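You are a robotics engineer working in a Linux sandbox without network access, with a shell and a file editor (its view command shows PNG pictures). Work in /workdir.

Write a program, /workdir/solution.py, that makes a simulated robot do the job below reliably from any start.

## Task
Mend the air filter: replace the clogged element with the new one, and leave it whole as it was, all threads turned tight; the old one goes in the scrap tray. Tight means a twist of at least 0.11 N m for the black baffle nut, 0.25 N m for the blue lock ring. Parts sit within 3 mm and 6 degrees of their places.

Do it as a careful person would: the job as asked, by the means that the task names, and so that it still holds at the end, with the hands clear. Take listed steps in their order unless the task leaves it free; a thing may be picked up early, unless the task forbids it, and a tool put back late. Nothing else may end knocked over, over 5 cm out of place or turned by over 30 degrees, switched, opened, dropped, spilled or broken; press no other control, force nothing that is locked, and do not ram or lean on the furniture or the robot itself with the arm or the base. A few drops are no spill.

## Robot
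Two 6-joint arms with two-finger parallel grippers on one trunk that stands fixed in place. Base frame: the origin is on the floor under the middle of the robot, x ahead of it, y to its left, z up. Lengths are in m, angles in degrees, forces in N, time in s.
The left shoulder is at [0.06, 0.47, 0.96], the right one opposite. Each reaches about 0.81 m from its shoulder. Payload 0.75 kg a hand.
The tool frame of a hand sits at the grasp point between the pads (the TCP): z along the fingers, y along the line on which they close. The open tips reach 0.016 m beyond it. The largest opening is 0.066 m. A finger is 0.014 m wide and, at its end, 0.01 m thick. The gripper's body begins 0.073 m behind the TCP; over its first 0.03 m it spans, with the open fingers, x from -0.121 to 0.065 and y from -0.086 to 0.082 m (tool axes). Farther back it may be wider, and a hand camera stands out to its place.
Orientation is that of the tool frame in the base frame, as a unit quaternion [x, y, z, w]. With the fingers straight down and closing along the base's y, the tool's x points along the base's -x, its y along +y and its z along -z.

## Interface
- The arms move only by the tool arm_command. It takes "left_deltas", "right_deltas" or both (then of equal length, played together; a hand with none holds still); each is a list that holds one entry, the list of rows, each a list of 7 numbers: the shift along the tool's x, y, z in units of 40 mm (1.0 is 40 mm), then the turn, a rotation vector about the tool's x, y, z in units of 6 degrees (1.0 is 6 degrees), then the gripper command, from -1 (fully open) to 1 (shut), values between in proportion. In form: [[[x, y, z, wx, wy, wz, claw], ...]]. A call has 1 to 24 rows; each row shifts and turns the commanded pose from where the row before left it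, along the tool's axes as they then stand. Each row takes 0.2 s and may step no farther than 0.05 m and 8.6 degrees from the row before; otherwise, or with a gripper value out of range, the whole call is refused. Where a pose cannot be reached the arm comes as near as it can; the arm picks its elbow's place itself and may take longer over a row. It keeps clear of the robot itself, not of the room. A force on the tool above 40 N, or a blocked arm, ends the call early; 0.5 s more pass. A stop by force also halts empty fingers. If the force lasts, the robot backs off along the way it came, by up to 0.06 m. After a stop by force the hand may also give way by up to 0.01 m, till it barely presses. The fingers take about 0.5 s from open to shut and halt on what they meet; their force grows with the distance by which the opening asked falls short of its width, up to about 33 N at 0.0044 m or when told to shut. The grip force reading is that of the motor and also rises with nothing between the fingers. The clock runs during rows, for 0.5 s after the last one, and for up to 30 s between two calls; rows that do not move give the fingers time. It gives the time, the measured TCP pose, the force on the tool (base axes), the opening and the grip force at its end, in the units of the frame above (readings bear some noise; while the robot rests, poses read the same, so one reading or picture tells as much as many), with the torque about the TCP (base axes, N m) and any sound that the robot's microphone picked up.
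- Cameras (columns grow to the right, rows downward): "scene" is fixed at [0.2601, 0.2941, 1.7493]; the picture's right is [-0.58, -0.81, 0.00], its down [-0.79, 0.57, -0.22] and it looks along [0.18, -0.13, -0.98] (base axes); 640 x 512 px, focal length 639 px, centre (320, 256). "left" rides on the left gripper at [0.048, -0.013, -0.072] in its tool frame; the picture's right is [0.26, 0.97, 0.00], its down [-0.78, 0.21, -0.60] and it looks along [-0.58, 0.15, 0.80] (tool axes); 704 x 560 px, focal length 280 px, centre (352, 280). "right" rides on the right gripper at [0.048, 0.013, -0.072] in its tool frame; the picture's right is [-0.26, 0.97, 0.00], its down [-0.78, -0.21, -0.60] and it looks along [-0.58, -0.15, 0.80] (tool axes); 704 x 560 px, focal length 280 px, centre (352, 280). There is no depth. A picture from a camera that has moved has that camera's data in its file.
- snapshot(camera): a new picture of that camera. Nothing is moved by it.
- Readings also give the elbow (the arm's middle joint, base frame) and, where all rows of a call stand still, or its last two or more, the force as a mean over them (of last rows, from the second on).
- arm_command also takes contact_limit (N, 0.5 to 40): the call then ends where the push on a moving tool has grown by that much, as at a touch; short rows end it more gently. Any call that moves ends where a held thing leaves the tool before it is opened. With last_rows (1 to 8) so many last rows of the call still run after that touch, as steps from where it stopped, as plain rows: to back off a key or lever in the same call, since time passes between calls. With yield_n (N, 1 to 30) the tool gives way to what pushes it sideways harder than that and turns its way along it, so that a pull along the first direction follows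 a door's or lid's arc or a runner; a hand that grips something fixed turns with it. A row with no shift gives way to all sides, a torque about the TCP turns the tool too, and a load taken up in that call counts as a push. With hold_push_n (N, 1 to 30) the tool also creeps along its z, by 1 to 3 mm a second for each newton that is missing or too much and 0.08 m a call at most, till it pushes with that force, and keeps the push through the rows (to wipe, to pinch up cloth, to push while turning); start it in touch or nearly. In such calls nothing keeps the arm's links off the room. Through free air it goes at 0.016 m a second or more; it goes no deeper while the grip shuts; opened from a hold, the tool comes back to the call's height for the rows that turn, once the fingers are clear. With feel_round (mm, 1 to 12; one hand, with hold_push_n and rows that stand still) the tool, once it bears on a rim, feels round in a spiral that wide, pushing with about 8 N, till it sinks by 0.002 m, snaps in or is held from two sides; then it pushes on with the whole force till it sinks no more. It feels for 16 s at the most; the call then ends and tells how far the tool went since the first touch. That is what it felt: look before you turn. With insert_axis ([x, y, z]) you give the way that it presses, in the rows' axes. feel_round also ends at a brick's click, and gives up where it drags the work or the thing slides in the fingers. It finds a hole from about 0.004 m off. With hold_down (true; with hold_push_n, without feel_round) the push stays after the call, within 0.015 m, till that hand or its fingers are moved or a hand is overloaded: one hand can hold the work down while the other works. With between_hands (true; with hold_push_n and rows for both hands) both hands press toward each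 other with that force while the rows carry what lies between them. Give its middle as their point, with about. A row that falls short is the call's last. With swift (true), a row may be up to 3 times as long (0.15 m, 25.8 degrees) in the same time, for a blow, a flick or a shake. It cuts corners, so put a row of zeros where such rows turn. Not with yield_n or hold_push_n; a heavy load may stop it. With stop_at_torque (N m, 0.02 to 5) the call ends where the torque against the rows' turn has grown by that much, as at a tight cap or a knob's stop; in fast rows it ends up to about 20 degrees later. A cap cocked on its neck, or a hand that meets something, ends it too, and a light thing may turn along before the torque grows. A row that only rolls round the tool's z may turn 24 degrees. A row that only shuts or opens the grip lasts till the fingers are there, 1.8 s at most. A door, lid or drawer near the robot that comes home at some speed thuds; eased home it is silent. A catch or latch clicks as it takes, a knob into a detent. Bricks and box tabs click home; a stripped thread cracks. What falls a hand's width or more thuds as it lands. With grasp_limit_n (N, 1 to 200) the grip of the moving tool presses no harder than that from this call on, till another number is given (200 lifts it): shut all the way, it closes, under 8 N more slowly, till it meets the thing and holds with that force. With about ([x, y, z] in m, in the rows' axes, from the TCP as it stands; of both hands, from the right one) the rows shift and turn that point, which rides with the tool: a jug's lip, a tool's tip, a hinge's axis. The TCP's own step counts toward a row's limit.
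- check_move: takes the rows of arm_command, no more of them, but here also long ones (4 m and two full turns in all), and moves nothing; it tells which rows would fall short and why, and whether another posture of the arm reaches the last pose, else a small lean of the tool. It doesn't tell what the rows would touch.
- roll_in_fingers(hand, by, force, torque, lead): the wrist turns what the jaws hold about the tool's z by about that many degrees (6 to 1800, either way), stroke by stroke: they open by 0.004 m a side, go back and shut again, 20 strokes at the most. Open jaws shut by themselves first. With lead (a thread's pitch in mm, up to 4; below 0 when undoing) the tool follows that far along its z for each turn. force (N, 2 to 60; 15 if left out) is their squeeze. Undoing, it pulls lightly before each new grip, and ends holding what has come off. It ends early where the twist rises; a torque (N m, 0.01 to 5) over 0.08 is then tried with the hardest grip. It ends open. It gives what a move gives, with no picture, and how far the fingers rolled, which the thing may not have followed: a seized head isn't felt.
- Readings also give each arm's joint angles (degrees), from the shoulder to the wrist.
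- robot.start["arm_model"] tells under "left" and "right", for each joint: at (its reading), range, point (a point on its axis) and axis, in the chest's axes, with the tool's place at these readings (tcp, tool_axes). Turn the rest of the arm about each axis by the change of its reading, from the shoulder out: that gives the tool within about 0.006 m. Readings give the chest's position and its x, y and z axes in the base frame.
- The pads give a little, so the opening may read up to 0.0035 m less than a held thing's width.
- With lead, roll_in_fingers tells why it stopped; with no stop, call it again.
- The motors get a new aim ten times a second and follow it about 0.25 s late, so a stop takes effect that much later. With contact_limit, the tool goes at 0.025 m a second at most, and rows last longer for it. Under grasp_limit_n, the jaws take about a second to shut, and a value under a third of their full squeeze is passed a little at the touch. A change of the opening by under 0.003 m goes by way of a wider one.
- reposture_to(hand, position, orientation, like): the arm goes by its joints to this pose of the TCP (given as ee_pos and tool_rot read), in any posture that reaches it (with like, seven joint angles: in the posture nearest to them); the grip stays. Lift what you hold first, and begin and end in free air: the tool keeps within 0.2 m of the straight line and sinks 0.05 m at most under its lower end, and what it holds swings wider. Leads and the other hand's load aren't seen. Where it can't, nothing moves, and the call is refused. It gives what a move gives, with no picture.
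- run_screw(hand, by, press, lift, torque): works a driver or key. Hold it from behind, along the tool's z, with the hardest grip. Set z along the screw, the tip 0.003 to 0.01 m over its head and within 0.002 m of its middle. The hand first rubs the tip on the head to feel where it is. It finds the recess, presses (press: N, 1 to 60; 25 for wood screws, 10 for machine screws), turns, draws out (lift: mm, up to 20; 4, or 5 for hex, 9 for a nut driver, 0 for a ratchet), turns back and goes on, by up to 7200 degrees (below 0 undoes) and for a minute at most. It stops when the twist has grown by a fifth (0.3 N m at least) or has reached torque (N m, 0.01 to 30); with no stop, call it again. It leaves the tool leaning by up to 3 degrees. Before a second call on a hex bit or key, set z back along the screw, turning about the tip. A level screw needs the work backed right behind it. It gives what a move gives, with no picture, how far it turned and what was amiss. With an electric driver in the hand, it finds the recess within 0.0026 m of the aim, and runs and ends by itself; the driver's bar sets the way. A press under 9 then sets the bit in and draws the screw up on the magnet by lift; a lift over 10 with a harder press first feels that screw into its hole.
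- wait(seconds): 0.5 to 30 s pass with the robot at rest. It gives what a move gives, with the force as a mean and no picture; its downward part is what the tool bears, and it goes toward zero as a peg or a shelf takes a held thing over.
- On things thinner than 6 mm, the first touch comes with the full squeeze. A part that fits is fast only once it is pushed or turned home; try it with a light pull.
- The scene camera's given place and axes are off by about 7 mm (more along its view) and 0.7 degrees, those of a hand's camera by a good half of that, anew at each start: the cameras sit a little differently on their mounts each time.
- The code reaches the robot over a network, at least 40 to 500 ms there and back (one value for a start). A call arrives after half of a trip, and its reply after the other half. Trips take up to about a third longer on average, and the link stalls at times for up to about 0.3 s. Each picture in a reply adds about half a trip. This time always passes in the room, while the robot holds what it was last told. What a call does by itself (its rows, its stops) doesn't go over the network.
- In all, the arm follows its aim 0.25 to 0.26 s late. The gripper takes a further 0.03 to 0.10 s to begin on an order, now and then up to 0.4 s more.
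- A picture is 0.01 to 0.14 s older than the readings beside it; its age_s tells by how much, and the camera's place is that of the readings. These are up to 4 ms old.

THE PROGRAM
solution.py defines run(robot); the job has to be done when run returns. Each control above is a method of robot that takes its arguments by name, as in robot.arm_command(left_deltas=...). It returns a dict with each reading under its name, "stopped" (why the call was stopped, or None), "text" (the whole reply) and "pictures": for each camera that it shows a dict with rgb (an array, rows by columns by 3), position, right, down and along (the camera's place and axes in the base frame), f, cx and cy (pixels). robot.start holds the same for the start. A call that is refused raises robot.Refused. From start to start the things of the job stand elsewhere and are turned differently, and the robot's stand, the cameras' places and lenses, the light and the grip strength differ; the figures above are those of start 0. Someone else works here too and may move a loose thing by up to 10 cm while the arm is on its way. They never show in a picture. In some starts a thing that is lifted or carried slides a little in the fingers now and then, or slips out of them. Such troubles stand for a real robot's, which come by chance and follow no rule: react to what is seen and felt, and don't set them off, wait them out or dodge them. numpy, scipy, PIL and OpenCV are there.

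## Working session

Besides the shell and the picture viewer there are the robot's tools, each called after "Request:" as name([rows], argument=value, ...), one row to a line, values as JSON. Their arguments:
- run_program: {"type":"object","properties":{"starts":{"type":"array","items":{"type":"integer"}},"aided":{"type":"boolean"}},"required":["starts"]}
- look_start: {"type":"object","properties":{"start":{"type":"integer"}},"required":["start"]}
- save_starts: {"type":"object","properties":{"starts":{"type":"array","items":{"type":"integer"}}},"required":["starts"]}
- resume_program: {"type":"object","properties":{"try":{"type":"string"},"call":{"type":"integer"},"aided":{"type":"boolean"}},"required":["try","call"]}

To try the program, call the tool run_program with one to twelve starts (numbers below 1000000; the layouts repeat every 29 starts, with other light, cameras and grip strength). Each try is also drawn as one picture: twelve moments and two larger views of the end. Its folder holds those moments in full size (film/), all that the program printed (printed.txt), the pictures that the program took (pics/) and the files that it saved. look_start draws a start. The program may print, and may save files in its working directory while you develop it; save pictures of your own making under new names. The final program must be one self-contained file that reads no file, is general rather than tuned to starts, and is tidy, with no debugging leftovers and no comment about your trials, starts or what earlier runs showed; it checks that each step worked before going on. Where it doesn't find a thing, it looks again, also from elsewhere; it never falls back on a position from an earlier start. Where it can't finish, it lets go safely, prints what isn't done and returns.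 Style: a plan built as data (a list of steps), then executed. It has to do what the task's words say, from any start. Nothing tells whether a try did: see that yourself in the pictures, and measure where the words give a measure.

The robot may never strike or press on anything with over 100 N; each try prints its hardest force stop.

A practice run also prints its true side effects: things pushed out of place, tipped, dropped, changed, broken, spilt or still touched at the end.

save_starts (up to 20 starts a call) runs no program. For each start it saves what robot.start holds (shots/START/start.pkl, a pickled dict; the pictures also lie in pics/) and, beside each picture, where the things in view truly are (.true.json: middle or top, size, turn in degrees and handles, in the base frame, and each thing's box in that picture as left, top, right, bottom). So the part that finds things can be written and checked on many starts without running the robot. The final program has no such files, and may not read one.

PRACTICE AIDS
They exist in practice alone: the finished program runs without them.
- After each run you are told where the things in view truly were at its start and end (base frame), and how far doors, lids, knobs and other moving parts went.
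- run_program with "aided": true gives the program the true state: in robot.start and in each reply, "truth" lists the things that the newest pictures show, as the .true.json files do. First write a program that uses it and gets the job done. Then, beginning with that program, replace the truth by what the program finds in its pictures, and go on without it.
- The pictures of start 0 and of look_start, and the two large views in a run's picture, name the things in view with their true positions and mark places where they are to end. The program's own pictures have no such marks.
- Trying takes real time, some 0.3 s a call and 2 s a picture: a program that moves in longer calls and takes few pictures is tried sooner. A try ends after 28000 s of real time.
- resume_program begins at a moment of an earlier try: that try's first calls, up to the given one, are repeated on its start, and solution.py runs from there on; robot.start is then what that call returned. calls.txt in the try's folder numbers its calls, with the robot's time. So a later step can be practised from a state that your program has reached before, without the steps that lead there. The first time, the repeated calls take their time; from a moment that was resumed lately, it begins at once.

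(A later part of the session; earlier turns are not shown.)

```bash
cd /workdir; for s in 1 3 12; do echo "=== $s"; awk '/DROPPED/{f=1} f' runs/039_start$s/dbg.txt | grep -v "jump\|text:" | cut -c1-230 | head -48; done
```

```text
=== 1
155/77 DROPPED bowl from [27.0, 73.0, 183.7]  TRUE [14.0, 128.0] foot -10 tilt 126 yaw 23.0 BOWL [15.0, 135.0, 23.0] tilt 110 BOWL [15.0, 135.0, 23.0] tilt 110
160/82   #18 sight bowl True [12.1, 120.2, 33.9] tilt 104.0  TRUE [14.0, 128.0] foot -10 tilt 126 yaw 23.0 BOWL [15.0, 135.0, 23.0] tilt 110
160/82  recovered
165/85   #19 sight bowl True [12.2, 119.6, 30.3] tilt 127.2  TRUE [14.0, 128.0] foot -10 tilt 126 yaw 23.0 BOWL [15.0, 135.0, 23.0] tilt 110
165/85  pick bowl left False [21.3, 159.2, 33.9] yaw -103 lean 0
175/87   #20 sight bowl True [12.5, 120.0, 33.9] tilt 104.0  TRUE [14.0, 128.0] foot -10 tilt 126 yaw 23.0 BOWL [15.0, 135.0, 23.0] tilt 110
180/90   #21 sight bowl True [12.2, 119.8, 30.4] tilt 127.1  TRUE [14.0, 128.0] foot -10 tilt 126 yaw 23.0 BOWL [15.0, 135.0, 23.0] tilt 110
180/90  pick bowl left False [21.8, 158.9, 33.9] yaw -103 lean 0
190/92   #22 sight bowl True [12.4, 120.3, 33.9] tilt 104.0  TRUE [14.0, 128.0] foot -10 tilt 126 yaw 23.0 BOWL [15.0, 135.0, 23.0] tilt 110
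196/95   #23 sight bowl True [12.2, 119.6, 30.3] tilt 127.2  TRUE [14.0, 128.0] foot -10 tilt 126 yaw 23.0 BOWL [15.0, 135.0, 23.0] tilt 110
196/95  pick bowl left False [21.7, 159.3, 33.9] yaw -103 lean 0
205/97   #24 sight bowl True [12.4, 119.7, 33.9] tilt 104.0  TRUE [14.0, 128.0] foot -10 tilt 126 yaw 23.0 BOWL [15.0, 135.0, 23.0] tilt 110
210/100   #25 sight bowl True [12.1, 119.8, 30.5] tilt 127.1  TRUE [14.0, 128.0] foot -10 tilt 126 yaw 23.0 BOWL [15.0, 135.0, 23.0] tilt 110
210/100  pick bowl left False [21.7, 158.7, 33.9] yaw -103 lean 0
218/102   #26 sight bowl True [12.5, 119.9, 33.9] tilt 104.0  TRUE [14.0, 128.0] foot -10 tilt 126 yaw 23.0 BOWL [15.0, 135.0, 23.0] tilt 110
223/106  recovered
227/109   #27 sight bowl True [13.4, 119.8, 33.9] tilt 104.0  TRUE [14.0, 128.0] foot -10 tilt 126 yaw 23.0 BOWL [15.0, 135.0, 23.0] tilt 110
237/112   #28 sight bowl True [11.9, 118.4, 33.9] tilt 104.0  TRUE [14.0, 128.0] foot -10 tilt 126 yaw 23.0 BOWL [15.0, 135.0, 23.0] tilt 110
256/120   #29 sight bowl True [11.9, 117.8, 33.9] tilt 104.0  TRUE [14.0, 127.0] foot -10 tilt 126 yaw 21.0 BOWL [16.0, 134.0, 23.0] tilt 111
272/128    shut l [19.8, 158.0, 31.2] lean 0.7 q6 -69.7 lag [0.0, -0.1, -0.2, -0.2, -0.2, -0.5] op 34.6 19.2 Tz 0.01 
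275/130   #30 hold [-41.0, 0.0, -2.8] 104.1 s 0.19 at [4.9, 120.8, 49.3] tilt 103.7  TRUE [10.0, 146.0] foot -8 tilt 88 yaw -15.0 BOWL [8.0, 135.0, 39.0] tilt 110
275/130  pick bowl left True [21.9, 158.9, 33.9] yaw -104 lean 0
275/130   place cost -7.5 [100.6, 248.6, 23.1] tilt 52.1 yaw 45 lean 52
290/134   #31 hold [-41.0, 0.0, -2.8] 104.1 s 0.29 at [98.2, 248.1, 139.5] tilt 50.9  TRUE [106.0, 258.0] foot 85 tilt 57 yaw 99.0 BOWL [87.0, 237.0, 143.0] tilt 57
293/136   #32 hold [-41.0, 0.0, -2.8] 104.1 s 0.31 at [99.5, 247.2, 38.3] tilt 51.8  TRUE [103.0, 251.0] foot -10 tilt 67 yaw 105.0 BOWL [88.0, 236.0, 43.0] tilt 58
297/137   press aim [81.2, 229.2, 53.7] l [79.3, 227.0, 56.3] lean 53.0 q6 45.5 lag [0.2, 0.2, 0.1, -0.6, -1.1, -1.2] op 31.3 16.9 Tz -0.06 
303/141   #33 sight bowl False [97.9, 246.4, 25.2] tilt 51.1  TRUE [70.0, 222.0] foot -9 tilt 135 yaw 169.0 BOWL [72.0, 224.0, 26.0] tilt 120
311/144   #34 sight bowl True [74.7, 226.7, 30.2] tilt 136.8  TRUE [70.0, 222.0] foot -9 tilt 135 yaw 169.0 BOWL [72.0, 224.0, 26.0] tilt 120
317/147   #35 sight bowl True [74.7, 226.9, 31.3] tilt 136.4  TRUE [70.0, 222.0] foot -9 tilt 135 yaw 169.0 BOWL [72.0, 224.0, 26.0] tilt 120
321/150   #36 sight bowl True [74.5, 226.6, 32.5] tilt 136.2  TRUE [70.0, 222.0] foot -9 tilt 135 yaw 169.0 BOWL [72.0, 224.0, 26.0] tilt 120
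334/158   #37 sight bowl True [74.8, 226.7, 32.7] tilt 136.1  TRUE [70.0, 222.0] foot -9 tilt 135 yaw 169.0 BOWL [72.0, 224.0, 26.0] tilt 120
340/161    shut l [70.3, 223.1, 36.4] lean 0.1 q6 60.6 lag [0.0, 0.0, -0.0, -0.0, 0.2, -0.0] op 57.7 25.2 Tz -0.01 
350/164   upended l [73.3, 222.7, 205.3] lean 25.1 q6 108.3 lag [-0.1, -0.1, 0.1, 0.1, 0.2, -0.1] op 57.7 25.2 Tz -0.09 
350/165   #38 hold [-5.7, 0.1, 3.0] 135.5 s 0.82 at [75.5, 228.8, 205.0] tilt 160.6  TRUE [74.0, 225.0] foot 174 tilt 161 yaw -151.0 BOWL [71.0, 215.0, 163.0] tilt 161
350/165  pick bowl left True [70.2, 223.2, 36.0] yaw 38 lean 0
350/165   place cost 4.0 [100.1, 251.1, 31.3] tilt 98.0 yaw 60 lean 38
355/167   #39 hold [-5.7, 0.1, 3.1] 135.5 s 0.88 at [100.2, 252.0, 195.8] tilt 97.9  TRUE [96.0, 245.0] foot 153 tilt 98 yaw 160.0 BOWL [80.0, 215.0, 189.0] tilt 98
359/169   #40 hold [-5.7, 0.3, 3.1] 135.7 s 0.88 at [99.2, 250.0, 50.8] tilt 98.0  TRUE [95.0, 243.0] foot 8 tilt 98 yaw 160.0 BOWL [79.0, 214.0, 44.0] tilt 98
365/171   press aim [99.0, 248.7, 37.3] l [98.5, 247.5, 36.7] lean 37.9 q6 51.4 lag [0.1, 0.5, 0.1, -0.0, -0.7, -0.4] op 57.6 24.9 Tz 0.04 
370/175   #41 sight bowl True [97.4, 246.9, 33.9] tilt 104.0  TRUE [94.0, 241.0] foot -12 tilt 102 yaw 164.0 BOWL [78.0, 212.0, 22.0] tilt 102
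377/179   #42 sight bowl True [99.2, 249.6, 33.9] tilt 104.0  TRUE [94.0, 241.0] foot -12 tilt 102 yaw 164.0 BOWL [78.0, 212.0, 22.0] tilt 102
383/183   #43 sight bowl True [99.6, 249.7, 33.9] tilt 104.0  TRUE [94.0, 241.0] foot -12 tilt 102 yaw 164.0 BOWL [78.0, 212.0, 22.0] tilt 102
387/185   #44 sight bowl True [99.4, 249.2, 33.9] tilt 104.0  TRUE [94.0, 241.0] foot -12 tilt 102 yaw 164.0 BOWL [78.0, 212.0, 22.0] tilt 102
392/187    shut l [77.4, 211.4, 32.9] lean 28.0 q6 117.4 lag [-0.0, -0.0, 0.0, 0.0, 0.0, -0.1] op 36.5 17.2 Tz 0.15 
395/189   #45 hold [-32.7, 0.4, 21.9] 66.2 s 0.80 at [96.9, 244.7, 59.5] tilt 94.0  TRUE [93.0, 238.0] foot 16 tilt 93 yaw 155.0 BOWL [78.0, 212.0, 52.0] tilt 102
395/189  pick bowl left True [75.6, 208.9, 33.0] yaw 60 lean 28
395/189   place cost -15.1 [98.7, 245.6, 11.1] tilt 22.2 yaw 29 lean 44
405/192   #46 hold [-34.4, -0.0, 20.7] 69.1 s 0.80 at [101.0, 247.0, 133.6] tilt 24.6  TRUE [98.0, 246.0] foot 110 tilt 29 yaw 73.0 BOWL [85.0, 239.0, 167.0] tilt 29
=== 3
183/82 DROPPED bowl from [7.0, 60.8, 183.1]  TRUE [18.0, 159.0] foot -7 tilt 134 yaw 34.0 BOWL [18.0, 158.0, 25.0] tilt 118 BOWL [18.0, 158.0, 25.0] tilt 118
189/87   #18 sight bowl True [19.5, 154.0, 32.4] tilt 134.0  TRUE [18.0, 159.0] foot -7 tilt 134 yaw 34.0 BOWL [18.0, 158.0, 25.0] tilt 118
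189/87  recovered
195/90   #19 sight bowl True [19.9, 152.7, 31.0] tilt 134.0  TRUE [18.0, 159.0] foot -7 tilt 134 yaw 34.0 BOWL [18.0, 158.0, 25.0] tilt 118
199/93   #20 sight bowl True [19.7, 152.7, 32.0] tilt 133.8  TRUE [18.0, 159.0] foot -7 tilt 134 yaw 34.0 BOWL [18.0, 158.0, 25.0] tilt 118
209/98   #21 sight bowl True [19.7, 152.6, 32.3] tilt 133.7  TRUE [18.0, 159.0] foot -7 tilt 134 yaw 34.0 BOWL [18.0, 158.0, 25.0] tilt 118
212/99    shut l [18.3, 158.9, 36.1] lean 0.2 q6 -47.5 lag [-0.1, 0.0, -0.0, 0.0, 0.1, 0.0] op 57.6 27.2 Tz -0.02 
222/102   upended l [19.3, 160.6, 199.8] lean 24.9 q6 -102.4 lag [-0.0, -0.3, 0.0, 0.2, -0.1, -0.2] op 57.6 26.6 Tz 0.08 
222/103   #22 hold [-6.4, 0.2, 4.2] 134.0 s 0.66 at [16.5, 153.6, 198.7] tilt 158.8  TRUE [20.0, 158.0] foot 169 tilt 158 yaw 1.0 BOWL [19.0, 157.0, 190.0] tilt 142
222/103  pick bowl left True [17.9, 159.8, 36.7] yaw -74 lean 0
222/103   place cost 2.1 [31.9, 154.1, 31.3] tilt 98.0 yaw 15 lean 36
232/106   #23 hold [-6.5, 0.2, 4.6] 134.2 s 0.65 at [33.5, 153.0, 193.1] tilt 98.0  TRUE [26.0, 151.0] foot 153 tilt 97 yaw 109.0 BOWL [26.0, 150.0, 190.0] tilt 81
237/108   #24 hold [-6.3, 0.3, 4.4] 134.0 s 0.59 at [33.3, 153.7, 54.2] tilt 98.3  TRUE [23.0, 152.0] foot 13 tilt 98 yaw 109.0 BOWL [23.0, 152.0, 50.0] tilt 82
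244/110   press aim [29.5, 153.2, 38.6] l [30.2, 153.2, 38.0] lean 35.8 q6 32.3 lag [-0.0, 0.6, -0.1, -0.0, -0.3, -0.1] op 57.6 26.7 Tz -0.01 
250/114   #25 sight bowl False [32.6, 154.1, 30.7] tilt 98.2  TRUE [30.0, 153.0] foot -10 tilt 90 yaw 105.0 BOWL [28.0, 152.0, 27.0] tilt 84
257/117   #26 sight bowl False [32.6, 154.1, 30.7] tilt 98.2  TRUE [30.0, 153.0] foot -10 tilt 90 yaw 105.0 BOWL [28.0, 152.0, 27.0] tilt 84
265/119   #27 sight bowl False [32.6, 154.1, 30.7] tilt 98.2  TRUE [30.0, 153.0] foot -10 tilt 90 yaw 105.0 BOWL [28.0, 152.0, 27.0] tilt 84
271/121   #28 sight bowl False [32.6, 154.1, 30.7] tilt 98.2  TRUE [30.0, 153.0] foot -10 tilt 90 yaw 105.0 BOWL [28.0, 152.0, 27.0] tilt 84
276/123   #29 sight bowl False [32.6, 154.1, 30.7] tilt 98.2  TRUE [30.0, 153.0] foot -10 tilt 90 yaw 105.0 BOWL [28.0, 152.0, 27.0] tilt 84
287/125   #30 sight bowl False [32.6, 154.1, 30.7] tilt 98.2  TRUE [30.0, 153.0] foot -10 tilt 90 yaw 105.0 BOWL [28.0, 152.0, 27.0] tilt 84
292/127   #31 sight bowl False [32.6, 154.1, 30.7] tilt 98.2  TRUE [30.0, 153.0] foot -10 tilt 90 yaw 105.0 BOWL [28.0, 152.0, 27.0] tilt 84
296/129   #32 sight bowl False [32.6, 154.1, 30.7] tilt 98.2  TRUE [30.0, 153.0] foot -10 tilt 90 yaw 105.0 BOWL [28.0, 152.0, 27.0] tilt 84
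302/131   #33 sight bowl False [32.6, 154.1, 30.7] tilt 98.2  
308/133   #34 sight bowl False [32.6, 154.1, 30.7] tilt 98.2  TRUE [30.0, 153.0] foot -10 tilt 90 yaw 105.0 BOWL [28.0, 152.0, 27.0] tilt 84
318/135   #35 sight bowl False [32.6, 154.1, 30.7] tilt 98.2  TRUE [30.0, 153.0] foot -10 tilt 90 yaw 105.0 BOWL [28.0, 152.0, 27.0] tilt 84
326/138   #36 sight bowl False [32.6, 154.1, 30.7] tilt 98.2  TRUE [30.0, 153.0] foot -10 tilt 90 yaw 105.0 BOWL [28.0, 152.0, 27.0] tilt 84
332/140   #37 sight bowl False [32.6, 154.1, 30.7] tilt 98.2  TRUE [30.0, 153.0] foot -10 tilt 90 yaw 105.0 BOWL [28.0, 152.0, 27.0] tilt 84
342/143   #38 sight bowl False [32.6, 154.1, 30.7] tilt 98.2  TRUE [30.0, 153.0] foot -10 tilt 90 yaw 105.0 BOWL [28.0, 152.0, 27.0] tilt 84
352/146   #39 sight bowl False [32.6, 154.1, 30.7] tilt 98.2  TRUE [30.0, 153.0] foot -10 tilt 90 yaw 105.0 BOWL [28.0, 152.0, 27.0] tilt 84
362/149   #40 sight bowl False [32.6, 154.1, 30.7] tilt 98.2  TRUE [30.0, 153.0] foot -10 tilt 90 yaw 105.0 BOWL [28.0, 152.0, 27.0] tilt 84
375/152   #41 sight bowl False [32.6, 154.1, 30.7] tilt 98.2  TRUE [30.0, 153.0] foot -10 tilt 90 yaw 105.0 BOWL [28.0, 152.0, 27.0] tilt 84
385/155   #42 sight bowl False [32.6, 154.1, 30.7] tilt 98.2  BOWL [28.0, 152.0, 27.0] tilt 84
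395/158   #43 sight bowl False [32.6, 154.1, 30.7] tilt 98.2  BOWL [28.0, 152.0, 27.0] tilt 84
404/161   #44 sight bowl False [32.6, 154.1, 30.7] tilt 98.2  TRUE [30.0, 153.0] foot -10 tilt 90 yaw 105.0 BOWL [28.0, 152.0, 27.0] tilt 84
414/164   #45 sight bowl False [32.6, 154.1, 30.7] tilt 98.2  BOWL [28.0, 152.0, 27.0] tilt 84
425/167   #46 sight bowl False [32.6, 154.1, 30.7] tilt 98.2  BOWL [28.0, 152.0, 27.0] tilt 84
435/170   #47 sight bowl False [32.6, 154.1, 30.7] tilt 98.2  TRUE [30.0, 153.0] foot -10 tilt 90 yaw 105.0 BOWL [28.0, 152.0, 27.0] tilt 84
444/173   #48 sight bowl False [32.6, 154.1, 30.7] tilt 98.2  TRUE [30.0, 153.0] foot -10 tilt 90 yaw 105.0 BOWL [28.0, 152.0, 27.0] tilt 84
454/176   #49 sight bowl False [32.6, 154.1, 30.7] tilt 98.2  TRUE [30.0, 153.0] foot -10 tilt 90 yaw 105.0 BOWL [28.0, 152.0, 27.0] tilt 84
454/176 QUIT
454/176 STEP 3 end real 791
454/176 {'new element': ([0.353, -0.074, 0.755], 0), 'black baffle nut': ([0.465, 0.13, 0.836], 0), 'blue lock ring': ([0.495, 0.283, 0.768], 90), 'clogged element': ([0.465, 0.13, 0.814], 0)}
454/176 END real 791
=== 12
146/80 DROPPED bowl from [43.4, 10.7, 181.5]  TRUE [119.0, 25.0] foot 0 tilt 180 yaw -133.0 BOWL [107.0, 24.0, 28.0] tilt 131 BOWL [107.0, 24.0, 28.0] tilt 131
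150/85   #18 sight bowl True [119.4, 24.6, 17.1] tilt 179.0  TRUE [119.0, 25.0] foot 0 tilt 180 yaw -133.0 BOWL [107.0, 24.0, 28.0] tilt 131
150/85  recovered
156/88   #19 sight bowl True [118.4, 24.5, 17.1] tilt 179.0  TRUE [119.0, 25.0] foot 0 tilt 180 yaw -133.0 BOWL [107.0, 24.0, 28.0] tilt 131
162/92   #20 sight bowl True [118.6, 24.5, 17.1] tilt 179.0  TRUE [119.0, 25.0] foot 0 tilt 180 yaw -133.0 BOWL [107.0, 24.0, 28.0] tilt 131
173/100   #21 sight bowl False [118.6, 24.5, 17.1] tilt 179.0  TRUE [119.0, 25.0] foot 0 tilt 180 yaw -133.0 BOWL [107.0, 24.0, 28.0] tilt 131
180/104    shut l [120.5, 24.9, 20.3] lean 15.0 q6 -137.7 lag [0.0, 0.1, -0.2, 0.0, 0.1, -0.0] op 57.6 26.7 Tz -0.02 
190/107   upended l [120.3, 26.1, 209.4] lean 40.0 q6 -105.0 lag [-0.1, 0.0, -0.2, -0.0, 0.0, 0.1] op 57.6 27.1 Tz -0.16 
190/108   #22 hold [-1.2, 0.1, 2.9] 165.0 s 0.69 at [118.4, 24.0, 207.9] tilt 155.0  TRUE [117.0, 23.0] foot 174 tilt 155 yaw -89.0 BOWL [115.0, 22.0, 222.0] tilt 156
190/108  pick bowl left True [121.6, 24.8, 20.2] yaw -175 lean 15
190/108   place cost 9.8 [159.6, 82.2, 49.8] tilt 121.0 yaw 60 lean 44
200/111   #23 hold [-1.0, 0.2, 2.9] 164.1 s 0.75 at [159.0, 81.6, 201.5] tilt 119.7  TRUE [156.0, 76.0] foot 158 tilt 120 yaw 121.0 BOWL [428.0, 158.0, 21.0] tilt 97
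204/113   #24 hold [-1.1, 0.1, 3.3] 164.6 s 0.74 at [160.0, 78.8, 72.6] tilt 121.3  TRUE [155.0, 74.0] foot 29 tilt 122 yaw 120.0 BOWL [428.0, 158.0, 21.0] tilt 97
212/117   press aim [160.4, 83.4, 53.0] l [161.4, 82.7, 41.8] lean 43.5 q6 60.0 lag [0.0, 0.1, 0.2, 0.1, -0.1, -0.0] op 57.6 27.1 Tz 0.13 
217/121   #25 sight bowl False [160.6, 81.5, 38.6] tilt 121.1  TRUE [148.0, 60.0] foot 0 tilt 180 yaw 100.0 BOWL [428.0, 158.0, 21.0] tilt 97
225/124   #26 sight bowl False [160.6, 81.5, 38.6] tilt 121.1  TRUE [148.0, 60.0] foot 0 tilt 180 yaw 100.0 BOWL [428.0, 158.0, 21.0] tilt 97
231/126   #27 sight bowl False [160.6, 81.5, 38.6] tilt 121.1  TRUE [148.0, 60.0] foot 0 tilt 180 yaw 100.0 BOWL [428.0, 158.0, 21.0] tilt 97
237/128   #28 sight bowl False [160.6, 81.5, 38.6] tilt 121.1  TRUE [148.0, 60.0] foot 0 tilt 180 yaw 100.0 BOWL [428.0, 158.0, 21.0] tilt 97
243/130   #29 sight bowl False [160.6, 81.5, 38.6] tilt 121.1  TRUE [148.0, 60.0] foot 0 tilt 180 yaw 100.0 BOWL [428.0, 158.0, 21.0] tilt 97
248/132   #30 sight bowl False [160.6, 81.5, 38.6] tilt 121.1  TRUE [148.0, 60.0] foot 0 tilt 180 yaw 100.0 BOWL [428.0, 158.0, 21.0] tilt 97
256/134   #31 sight bowl False [160.6, 81.5, 38.6] tilt 121.1  TRUE [148.0, 60.0] foot 0 tilt 180 yaw 100.0 BOWL [428.0, 158.0, 21.0] tilt 97
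263/137   #32 sight bowl False [160.6, 81.5, 38.6] tilt 121.1  TRUE [148.0, 60.0] foot 0 tilt 180 yaw 100.0 BOWL [428.0, 158.0, 21.0] tilt 97
268/139   #33 sight bowl False [160.6, 81.5, 38.6] tilt 121.1  TRUE [148.0, 60.0] foot 0 tilt 180 yaw 100.0 BOWL [428.0, 158.0, 21.0] tilt 97
278/142   #34 sight bowl False [160.6, 81.5, 38.6] tilt 121.1  TRUE [148.0, 60.0] foot 0 tilt 180 yaw 100.0 BOWL [428.0, 158.0, 21.0] tilt 97
283/144   #35 sight bowl False [160.6, 81.5, 38.6] tilt 121.1  TRUE [148.0, 60.0] foot 0 tilt 180 yaw 100.0 BOWL [428.0, 158.0, 21.0] tilt 97
289/147   #36 sight bowl False [160.6, 81.5, 38.6] tilt 121.1  BOWL [428.0, 158.0, 21.0] tilt 97
293/149   #37 sight bowl False [160.6, 81.5, 38.6] tilt 121.1  TRUE [148.0, 60.0] foot 0 tilt 180 yaw 100.0 BOWL [428.0, 158.0, 21.0] tilt 97
308/152   #38 sight bowl False [160.6, 81.5, 38.6] tilt 121.1  TRUE [148.0, 60.0] foot 0 tilt 180 yaw 100.0 BOWL [428.0, 158.0, 21.0] tilt 97
317/155   #39 sight bowl False [160.6, 81.5, 38.6] tilt 121.1  TRUE [148.0, 60.0] foot 0 tilt 180 yaw 100.0 BOWL [428.0, 158.0, 21.0] tilt 97
328/158   #40 sight bowl False [160.6, 81.5, 38.6] tilt 121.1  TRUE [148.0, 60.0] foot 0 tilt 180 yaw 100.0 BOWL [428.0, 158.0, 21.0] tilt 97
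336/161   #41 sight bowl False [160.6, 81.5, 38.6] tilt 121.1  TRUE [148.0, 60.0] foot 0 tilt 180 yaw 100.0 BOWL [428.0, 158.0, 21.0] tilt 97
351/164   #42 sight bowl False [160.6, 81.5, 38.6] tilt 121.1  TRUE [148.0, 60.0] foot 0 tilt 180 yaw 100.0 BOWL [428.0, 158.0, 21.0] tilt 97
360/167   #43 sight bowl False [160.6, 81.5, 38.6] tilt 121.1  TRUE [148.0, 60.0] foot 0 tilt 180 yaw 100.0 BOWL [428.0, 158.0, 21.0] tilt 97
368/170   #44 sight bowl False [160.6, 81.5, 38.6] tilt 121.1  TRUE [148.0, 60.0] foot 0 tilt 180 yaw 100.0 BOWL [428.0, 158.0, 21.0] tilt 97
377/173   #45 sight bowl False [160.6, 81.5, 38.6] tilt 121.1  TRUE [148.0, 60.0] foot 0 tilt 180 yaw 100.0 BOWL [428.0, 158.0, 21.0] tilt 97
390/177   #46 sight bowl False [160.6, 81.5, 38.6] tilt 121.1  BOWL [428.0, 158.0, 21.0] tilt 97
398/180   #47 sight bowl False [160.6, 81.5, 38.6] tilt 121.1  BOWL [428.0, 158.0, 21.0] tilt 97
406/183   #48 sight bowl False [160.6, 81.5, 38.6] tilt 121.1  BOWL [428.0, 158.0, 21.0] tilt 97
415/186   #49 sight bowl False [160.6, 81.5, 38.6] tilt 121.1  BOWL [428.0, 158.0, 21.0] tilt 97
415/186 QUIT
415/186 STEP 3 end real 747
415/186 {'new element': ([0.422, 0.048, 0.755], 0), 'black baffle nut': ([0.315, 0.08, 0.836], 0), 'clogged element': ([0.315, 0.08, 0.814], 0)}
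415/186 END real 747
```

```bash
cd /workdir; for s in 14 5 20; do echo "=== $s"; awk '/DROPPED/{f=1} f' runs/039_start$s/dbg.txt | grep -v "jump\|text:" | awk '/sight bowl False/{n++; if(n>2) next} !/sight bowl False/{n=0} {print}' | cut -c1-200 | head -42; done; echo == 1; awk '/DROPPED/{f=1} f' runs/039_start1/dbg.txt | grep -v "jump\|text:" | cut -c1-200 | sed -n 49,64p
```

```text
=== 14
153/83 DROPPED bowl from [-16.7, 49.2, 183.7]  TRUE [-28.0, 147.0] foot 0 tilt 180 yaw 68.0 BOWL [-25.0, 136.0, 28.0] tilt 131 BOWL [-25.0, 136.0, 28.0] tilt 131
156/88   #19 sight bowl True [-27.6, 147.0, 17.1] tilt 179.0  TRUE [-28.0, 147.0] foot 0 tilt 180 yaw 68.0 BOWL [-25.0, 136.0, 28.0] tilt 131
156/88  recovered
161/91   #20 sight bowl True [-27.7, 147.0, 17.1] tilt 179.0  TRUE [-28.0, 147.0] foot 0 tilt 180 yaw 68.0 BOWL [-25.0, 136.0, 28.0] tilt 131
165/94   #21 sight bowl True [-27.8, 146.9, 17.1] tilt 179.0  TRUE [-28.0, 147.0] foot 0 tilt 180 yaw 68.0 BOWL [-25.0, 136.0, 28.0] tilt 131
172/99   #22 sight bowl True [-27.1, 146.5, 17.1] tilt 179.0  TRUE [-28.0, 147.0] foot 0 tilt 180 yaw 68.0 BOWL [-25.0, 136.0, 28.0] tilt 131
174/100    shut l [-26.7, 147.5, 20.7] lean 0.3 q6 -42.5 lag [0.0, 0.0, 0.1, 0.4, 0.1, -0.5] op 57.6 32.6 Tz 0.04 
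183/103   upended l [-25.4, 146.2, 209.3] lean 24.9 q6 -107.6 lag [0.1, -0.3, 0.3, 0.0, -0.1, -0.1] op 57.6 32.7 Tz -0.04 
183/104   #23 hold [-0.9, 0.1, 3.4] -179.5 s 0.73 at [-26.4, 144.2, 206.7] tilt 154.6  TRUE [-28.0, 141.0] foot 174 tilt 155 yaw 21.0 BOWL [-29.0, 139.0, 221.0] tilt 155
183/104  pick bowl left True [-27.7, 147.2, 20.5] yaw -77 lean 0
183/104   place cost 9.5 [-74.3, 134.4, 54.9] tilt 127.5 yaw -105 lean 52
189/106   #24 hold [-1.0, 0.0, 3.7] -179.2 s 0.74 at [-72.5, 133.7, 206.0] tilt 127.1  TRUE [-74.0, 127.0] foot 163 tilt 128 yaw 25.0 BOWL [-74.0, 135.0, 222.0] tilt 177
192/108   #25 hold [-1.1, -0.1, 3.7] -179.7 s 0.77 at [-74.6, 133.2, 73.6] tilt 127.9  TRUE [-77.0, 127.0] foot 31 tilt 128 yaw 26.0 BOWL [-72.0, 146.0, 21.0] tilt 97
196/109   press aim [-73.2, 137.8, 56.3] l [-72.4, 134.2, 57.7] lean 52.5 q6 -147.7 lag [0.5, 0.4, 0.3, -0.0, -0.4, -0.7] op 57.0 32.4 Tz 0.08 
200/113   #26 sight bowl False [-73.5, 130.8, 56.3] tilt 127.2  TRUE [-77.0, 129.0] foot -9 tilt 129 yaw 27.0 BOWL [-70.0, 158.0, 20.0] tilt 97
210/117   #27 sight bowl True [-77.8, 122.0, 30.3] tilt 130.4  TRUE [-77.0, 129.0] foot -9 tilt 129 yaw 27.0 BOWL [-70.0, 158.0, 20.0] tilt 97
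215/120   #28 sight bowl True [-78.5, 121.8, 31.0] tilt 130.2  TRUE [-77.0, 129.0] foot -9 tilt 129 yaw 27.0 BOWL [-70.0, 158.0, 20.0] tilt 97
219/123   #29 sight bowl True [-78.5, 122.0, 32.1] tilt 130.1  TRUE [-77.0, 129.0] foot -9 tilt 129 yaw 27.0 BOWL [-70.0, 158.0, 20.0] tilt 97
230/131   #30 sight bowl True [-78.7, 122.1, 32.7] tilt 130.0  TRUE [-77.0, 129.0] foot -9 tilt 129 yaw 27.0 BOWL [-70.0, 158.0, 20.0] tilt 97
235/134    shut l [-78.0, 128.0, 36.2] lean 0.2 q6 -62.0 lag [0.0, -0.1, 0.0, -0.3, -0.0, 0.3] op 57.6 33.0 Tz -0.01 
244/137   upended l [-78.7, 127.3, 200.5] lean 25.5 q6 -111.1 lag [0.0, -0.2, 0.1, -0.2, -0.1, 0.2] op 57.6 32.6 Tz 0.06 
244/138   #31 hold [-5.8, 0.1, 3.6] 129.4 s 0.60 at [-82.8, 121.9, 199.7] tilt 154.9  TRUE [-80.0, 125.0] foot 168 tilt 156 yaw 11.0 BOWL [-69.0, 162.0, 21.0] tilt 97
244/138  pick bowl left True [-76.5, 128.1, 37.7] yaw -102 lean 0
244/138   place cost 2.3 [-73.9, 135.9, 31.3] tilt 98.0 yaw 74 lean 31
254/141   #32 hold [-5.9, 0.3, 2.8] 130.5 s 0.65 at [-73.6, 135.9, 199.1] tilt 98.8  TRUE [-76.0, 126.0] foot 158 tilt 99 yaw 176.0 BOWL [-69.0, 162.0, 21.0] tilt 97
254/141   place cost 3.8 [-40.9, 264.1, 31.3] tilt 98.0 yaw 29 lean 33
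259/143   #33 hold [-6.0, 0.2, 2.9] 130.5 s 0.65 at [-41.8, 260.8, 154.7] tilt 97.3  TRUE [-51.0, 257.0] foot 113 tilt 97 yaw 129.0 BOWL [-69.0, 162.0, 21.0] tilt 97
263/145   #34 hold [-5.9, 0.2, 2.7] 130.4 s 0.66 at [-39.5, 265.0, 51.6] tilt 97.6  TRUE [-48.0, 261.0] foot 9 tilt 97 yaw 129.0 BOWL [-69.0, 162.0, 21.0] tilt 97
268/147   press aim [-43.9, 262.2, 36.8] l [-42.6, 261.7, 35.4] lean 32.8 q6 24.3 lag [-0.1, 0.3, 0.5, -0.2, -1.1, -0.2] op 57.6 32.8 Tz -0.15 
272/151   #35 sight bowl False [-39.7, 263.6, 29.9] tilt 97.6  TRUE [-45.0, 261.0] foot -11 tilt 90 yaw 120.0 BOWL [-69.0, 162.0, 21.0] tilt 97
277/154   #36 sight bowl False [-39.7, 263.6, 29.9] tilt 97.6  TRUE [-45.0, 261.0] foot -11 tilt 90 yaw 120.0 BOWL [-69.0, 162.0, 21.0] tilt 97
436/213 QUIT
436/213 STEP 3 end real 821
436/213 {'new element': ([0.375, 0.04, 0.755], 0), 'black baffle nut': ([0.415, 0.13, 0.836], 0), 'blue lock ring': ([0.37, 0.391, 0.769], 90), 'clogged element': ([0.415, 0.13, 0.814], 0)}
436/213 END real 821
=== 5
158/76 DROPPED bowl from [20.8, 54.6, 182.1]  TRUE [75.0, 188.0] foot -10 tilt 123 yaw -89.0 BOWL [67.0, 184.0, 23.0] tilt 110 BOWL [67.0, 184.0, 23.0] tilt 110
164/81   #18 sight bowl True [82.4, 193.7, 31.0] tilt 124.7  TRUE [75.0, 188.0] foot -10 tilt 123 yaw -89.0 BOWL [67.0, 184.0, 23.0] tilt 110
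164/81  recovered
171/84   #19 sight bowl True [80.4, 192.7, 30.2] tilt 123.8  TRUE [75.0, 188.0] foot -10 tilt 123 yaw -89.0 BOWL [67.0, 184.0, 23.0] tilt 110
175/87   #20 sight bowl True [80.5, 192.7, 31.6] tilt 123.5  TRUE [75.0, 188.0] foot -10 tilt 123 yaw -89.0 BOWL [67.0, 184.0, 23.0] tilt 110
180/90   #21 sight bowl True [78.8, 193.7, 33.2] tilt 122.1  TRUE [75.0, 188.0] foot -10 tilt 123 yaw -89.0 BOWL [67.0, 184.0, 23.0] tilt 110
187/93    shut l [73.8, 189.5, 39.3] lean 0.1 q6 59.2 lag [-0.0, 0.0, 0.1, -0.0, 0.1, 0.0] op 57.6 26.2 Tz 0.04 
196/96   upended l [73.4, 189.0, 198.2] lean 24.7 q6 105.3 lag [-0.0, 0.0, -0.3, -0.0, 0.3, -0.1] op 57.6 25.5 Tz -0.15 
196/97   #22 hold [-7.3, -0.4, 5.8] 123.2 s 0.82 at [77.6, 197.0, 195.9] tilt 147.8  TRUE [76.0, 193.0] foot 160 tilt 148 yaw -72.0 BOWL [69.0, 177.0, 159.0] tilt 148
196/97  pick bowl left True [76.8, 189.8, 38.8] yaw 35 lean 0
196/97   place cost 3.4 [90.1, 215.9, 31.3] tilt 98.0 yaw 75 lean 25
201/99   #23 hold [-7.2, -0.1, 5.2] 123.6 s 0.84 at [88.9, 215.8, 189.0] tilt 98.5  TRUE [88.0, 208.0] foot 146 tilt 98 yaw -25.0 BOWL [79.0, 175.0, 181.0] tilt 99
206/101   #24 hold [-7.2, -0.3, 5.0] 123.6 s 0.81 at [90.5, 214.3, 49.9] tilt 97.8  TRUE [89.0, 207.0] foot 7 tilt 98 yaw -25.0 BOWL [80.0, 174.0, 42.0] tilt 98
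212/103   press aim [88.7, 211.9, 38.9] l [88.7, 210.0, 38.2] lean 26.2 q6 65.7 lag [0.0, 0.4, 0.3, -0.3, -0.9, 0.1] op 57.6 25.2 Tz -0.1 
217/107   #25 sight bowl True [85.2, 203.7, 33.9] tilt 104.0  TRUE [85.0, 197.0] foot -11 tilt 116 yaw -44.0 BOWL [78.0, 172.0, 22.0] tilt 104
224/111   #26 sight bowl True [86.3, 206.2, 33.9] tilt 104.0  TRUE [85.0, 197.0] foot -11 tilt 116 yaw -44.0 BOWL [78.0, 172.0, 22.0] tilt 104
236/115   #27 sight bowl True [87.0, 207.3, 33.9] tilt 104.0  TRUE [85.0, 197.0] foot -11 tilt 116 yaw -44.0 BOWL [78.0, 172.0, 22.0] tilt 104
245/119   #28 sight bowl True [87.0, 206.9, 33.9] tilt 104.0  TRUE [85.0, 197.0] foot -11 tilt 116 yaw -44.0 BOWL [78.0, 172.0, 22.0] tilt 104
249/120    shut l [75.6, 164.9, 34.3] lean 27.9 q6 125.0 lag [0.0, 0.2, -0.1, -0.0, 0.0, 0.1] op 36.5 17.8 Tz -0.04 
252/122   #29 hold [-26.5, 0.2, 21.8] 66.3 s 0.56 at [83.9, 197.2, 56.8] tilt 94.2  TRUE [83.0, 193.0] foot 15 tilt 101 yaw -27.0 BOWL [78.0, 172.0, 52.0] tilt 104
252/122  pick bowl left True [73.6, 161.4, 33.0] yaw 75 lean 28
252/122   place cost -15.7 [90.7, 209.6, 11.1] tilt 22.3 yaw 29 lean 44
262/125   #30 hold [-26.5, 0.2, 21.8] 66.3 s 0.45 at [89.5, 209.2, 134.6] tilt 21.6  TRUE [94.0, 212.0] foot 100 tilt 31 yaw -14.0 BOWL [79.0, 204.0, 158.0] tilt 31
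266/127   #31 hold [-34.0, 1.4, 26.7] 66.9 s 0.61 at [91.9, 210.4, 19.9] tilt 22.7  TRUE [94.0, 211.0] foot -6 tilt 31 yaw -14.0 BOWL [79.0, 203.0, 52.0] tilt 31
272/129   press aim [85.9, 206.9, 54.1] l [87.5, 205.5, 53.2] lean 44.8 q6 35.5 lag [0.1, -0.0, 1.1, -0.2, -1.0, -0.5] op 36.5 18.2 Tz -0.16 
277/133   #32 sight bowl True [105.5, 210.2, 2.8] tilt 0.5  TRUE [103.0, 211.0] foot 0 tilt 0 yaw -12.0 BOWL [103.0, 210.0, 39.0] tilt 0
285/137   #33 sight bowl True [103.3, 211.5, 3.3] tilt 1.7  TRUE [103.0, 211.0] foot 0 tilt 0 yaw -12.0 BOWL [103.0, 210.0, 39.0] tilt 0
289/140   #34 sight bowl True [103.4, 211.4, 2.7] tilt 2.0  TRUE [103.0, 211.0] foot 0 tilt 0 yaw -12.0 BOWL [103.0, 210.0, 39.0] tilt 0
292/142   #35 sight bowl True [103.8, 210.7, 1.6] tilt 1.7  TRUE [103.0, 211.0] foot 0 tilt 0 yaw -12.0 BOWL [103.0, 210.0, 39.0] tilt 0
302/147    shut l [103.5, 209.3, 52.7] lean 0.3 q6 35.4 lag [0.0, 0.1, 0.0, -0.1, 0.1, 0.1] op 36.3 17.7 Tz 0.0 
305/149   #36 hold [-0.5, 0.5, 55.3] 1.9 s 0.82 at [104.2, 210.6, 26.2] tilt 2.2  TRUE [104.0, 210.0] foot 26 tilt 0 yaw -12.0 BOWL [103.0, 210.0, 69.0] tilt 0
305/149  pick bowl left True [105.8, 210.0, 52.8] yaw 15 lean 0
305/149 FETCHED  TRUE [104.0, 210.0] foot 26 tilt 0 yaw -12.0 BOWL [103.0, 210.0, 69.0] tilt 0 [-0.5, 0.5, 55.3] slant 1.9
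319/156 DROPPED bowl from [23.0, 66.2, 181.8]  TRUE [7.0, 68.0] foot -7 tilt 47 yaw -118.0 BOWL [-1.0, 90.0, 45.0] tilt 55 BOWL [-1.0, 90.0, 45.0] tilt 55
336/167   #40 sight bowl False [23.0, 66.2, 0.0] tilt 0.0  TRUE [7.0, 68.0] foot -7 tilt 47 yaw -118.0 BOWL [-1.0, 90.0, 45.0] tilt 55
340/169   #41 sight bowl False [23.0, 66.2, 0.0] tilt 0.0  TRUE [7.0, 68.0] foot -7 tilt 47 yaw -118.0 BOWL [-1.0, 90.0, 45.0] tilt 55
352/173   #43 sight bowl True [7.7, 75.4, 28.8] tilt 133.2  TRUE [7.0, 68.0] foot -7 tilt 47 yaw -118.0 BOWL [-1.0, 90.0, 45.0] tilt 55
352/173  recovered
358/176   #44 sight bowl False [7.7, 75.4, 32.7] tilt 133.2  TRUE [7.0, 68.0] foot -7 tilt 47 yaw -118.0 BOWL [-1.0, 90.0, 45.0] tilt 55
362/178   #45 sight bowl False [7.7, 75.4, 32.7] tilt 133.2  TRUE [7.0, 68.0] foot -7 tilt 47 yaw -118.0 BOWL [-1.0, 90.0, 45.0] tilt 55
373/182   #47 sight bowl True [8.0, 75.6, 28.2] tilt 132.7  TRUE [7.0, 68.0] foot -7 tilt 47 yaw -118.0 BOWL [-1.0, 90.0, 45.0] tilt 55
373/182  pick bowl left False [8.9, 69.5, 37.0] yaw -79 lean 0
=== 20
148/81 DROPPED bowl from [-22.6, 34.9, 184.5]  TRUE [-63.0, 123.0] foot 0 tilt 180 yaw 80.0 BOWL [-65.0, 135.0, 28.0] tilt 131 BOWL [-65.0, 135.0, 28.0] tilt 131
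152/86   #18 sight bowl False [-22.6, 34.9, 0.0] tilt 0.0  TRUE [-63.0, 123.0] foot 0 tilt 180 yaw 80.0 BOWL [-65.0, 135.0, 28.0] tilt 131
156/88   #19 sight bowl False [-22.6, 34.9, 0.0] tilt 0.0  TRUE [-63.0, 123.0] foot 0 tilt 180 yaw 80.0 BOWL [-65.0, 135.0, 28.0] tilt 131
164/90   #20 sight bowl True [-62.8, 124.7, 17.1] tilt 179.0  TRUE [-63.0, 123.0] foot 0 tilt 180 yaw 80.0 BOWL [-65.0, 135.0, 28.0] tilt 131
164/90  recovered
170/93   #21 sight bowl True [-63.4, 123.1, 17.1] tilt 179.0  TRUE [-63.0, 123.0] foot 0 tilt 180 yaw 80.0 BOWL [-65.0, 135.0, 28.0] tilt 131
175/97   #22 sight bowl True [-62.9, 124.1, 17.1] tilt 179.0  TRUE [-63.0, 123.0] foot 0 tilt 180 yaw 80.0 BOWL [-65.0, 135.0, 28.0] tilt 131
181/101   #23 sight bowl True [-63.3, 126.5, 17.1] tilt 179.0  TRUE [-63.0, 123.0] foot 0 tilt 180 yaw 80.0 BOWL [-65.0, 135.0, 28.0] tilt 131
195/109    shut l [-61.9, 123.3, 23.0] lean 14.6 q6 157.2 lag [0.0, 0.3, -0.0, -0.0, -0.1, 0.2] op 56.2 22.7 Tz -0.03 
205/112   upended l [-64.6, 122.7, 210.2] lean 39.6 q6 122.5 lag [0.2, -0.3, 0.0, -0.2, -0.1, -0.1] op 56.2 23.5 Tz -0.02 
205/113   #24 hold [0.2, 0.2, 5.9] 165.1 s 0.69 at [-62.4, 125.5, 205.5] tilt 155.2  TRUE [-61.0, 126.0] foot 174 tilt 155 yaw 19.0 BOWL [-60.0, 128.0, 221.0] tilt 156
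205/113  pick bowl left True [-62.2, 122.6, 20.2] yaw 107 lean 15
205/113   place cost 8.0 [101.8, 110.9, 50.0] tilt 121.1 yaw 75 lean 44
211/115   #25 hold [0.3, 0.2, 6.1] 165.0 s 0.69 at [102.5, 110.8, 198.7] tilt 120.9  TRUE [100.0, 105.0] foot 157 tilt 121 yaw 32.0 BOWL [124.0, 314.0, 23.0] tilt 108
215/117   #26 hold [0.3, 0.1, 6.3] 165.5 s 0.67 at [101.2, 111.9, 68.4] tilt 121.8  TRUE [98.0, 106.0] foot 26 tilt 122 yaw 32.0 BOWL [124.0, 322.0, 21.0] tilt 97
224/121   press aim [103.1, 115.3, 54.2] l [102.7, 114.5, 40.4] lean 44.5 q6 50.2 lag [0.1, -0.1, -0.0, -0.2, 0.1, 0.0] op 56.0 23.1 Tz -0.15 
229/125   #27 sight bowl False [101.4, 110.1, 36.1] tilt 121.1  TRUE [96.0, 89.0] foot 0 tilt 180 yaw 51.0 BOWL [124.0, 322.0, 21.0] tilt 97
237/128   #28 sight bowl False [101.4, 110.1, 36.1] tilt 121.1  TRUE [96.0, 89.0] foot 0 tilt 180 yaw 51.0 BOWL [124.0, 322.0, 21.0] tilt 97
425/187 QUIT
425/187 STEP 3 end real 769
425/187 {'new element': ([0.368, -0.044, 0.755], 0), 'black baffle nut': ([0.365, 0.13, 0.836], 0), 'blue lock ring': ([0.461, 0.219, 0.748], 180), 'clogged element': ([0.365, 0.13, 0.814], 0)}
425/187 END real 769
== 1
409/194   #47 hold [-36.0, 0.1, 21.6] 70.1 s 0.91 at [97.3, 245.9, 26.7] tilt 22.7  TRUE [95.0, 244.0] foot 6 tilt 26 yaw 72.0 BOWL [82.0, 238.0, 63.0] tilt 26
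409/194 TROUBLE in move the left hand cannot reach [0.09 0.24 0.05]
419/200   #48 hold [-33.4, -0.1, 20.2] 67.6 s 0.88 at [15.7, 25.4, 182.1] tilt 68.0  TRUE [11.0, 25.0] foot 140 tilt 74 yaw 74.0 BOWL [-22.0, 24.0, 192.0] tilt 74
424/202   #49 hold [-33.7, -0.1, 20.2] 68.0 s 0.88 at [-21.7, -11.2, 182.6] tilt 67.9  TRUE [-21.0, -6.0] foot 141 tilt 74 yaw -26.0 BOWL [-17.0, 26.0, 193.0] tilt 74
427/204   #50 hold [-33.4, -0.3, 20.2] 67.7 s 0.87 at [5.2, -3.7, 180.3] tilt 67.8  TRUE [2.0, 0.0] foot 140 tilt 74 yaw 24.0 BOWL [-20.0, 24.0, 192.0] tilt 74
427/204  recovered
427/204   place cost -14.7 [98.9, 245.7, 11.8] tilt 23.7 yaw 29 lean 44
434/206   #51 hold [-34.1, -0.1, 20.4] 68.9 s 0.80 at [99.8, 245.1, 135.9] tilt 24.6  TRUE [97.0, 244.0] foot 111 tilt 30 yaw 73.0 BOWL [83.0, 236.0, 169.0] tilt 30
438/208   #52 hold [-35.9, 0.1, 21.5] 70.0 s 0.89 at [98.7, 244.7, 30.2] tilt 24.8  TRUE [96.0, 243.0] foot 8 tilt 29 yaw 72.0 BOWL [82.0, 236.0, 65.0] tilt 29
445/211   press aim [90.6, 241.6, 52.6] l [92.0, 240.0, 48.5] lean 46.0 q6 37.1 lag [0.1, 0.7, -0.1, -0.2, -0.0, -0.2] op 36.5 17.9 Tz -0.01 
450/215   #53 sight bowl True [102.5, 245.0, 1.9] tilt 1.0  TRUE [102.0, 245.0] foot 0 tilt 0 yaw 67.0 BOWL [103.0, 245.0, 39.0] tilt 0
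459/219   #54 sight bowl True [102.8, 245.5, 3.4] tilt 1.1  TRUE [102.0, 245.0] foot 0 tilt 0 yaw 67.0 BOWL [103.0, 245.0, 39.0] tilt 0
463/222   #55 sight bowl True [102.1, 245.3, 3.3] tilt 1.3  TRUE [102.0, 245.0] foot 0 tilt 0 yaw 67.0 BOWL [103.0, 245.0, 39.0] tilt 0
471/227   #56 sight bowl True [103.0, 245.0, 2.2] tilt 1.7  TRUE [102.0, 245.0] foot 0 tilt 0 yaw 67.0 BOWL [103.0, 245.0, 39.0] tilt 0
474/229    shut l [102.3, 244.9, 53.4] lean 0.2 q6 4.1 lag [-0.0, 0.1, -0.1, -0.0, 0.1, 0.1] op 36.2 18.6 Tz 0.0 
477/231   #57 hold [-1.7, 0.2, 55.2] 1.1 s 0.86 at [103.7, 244.7, 27.9] tilt 1.2  TRUE [103.0, 245.0] foot 26 tilt 0 yaw 67.0 BOWL [102.0, 245.0, 69.0] tilt 0
```

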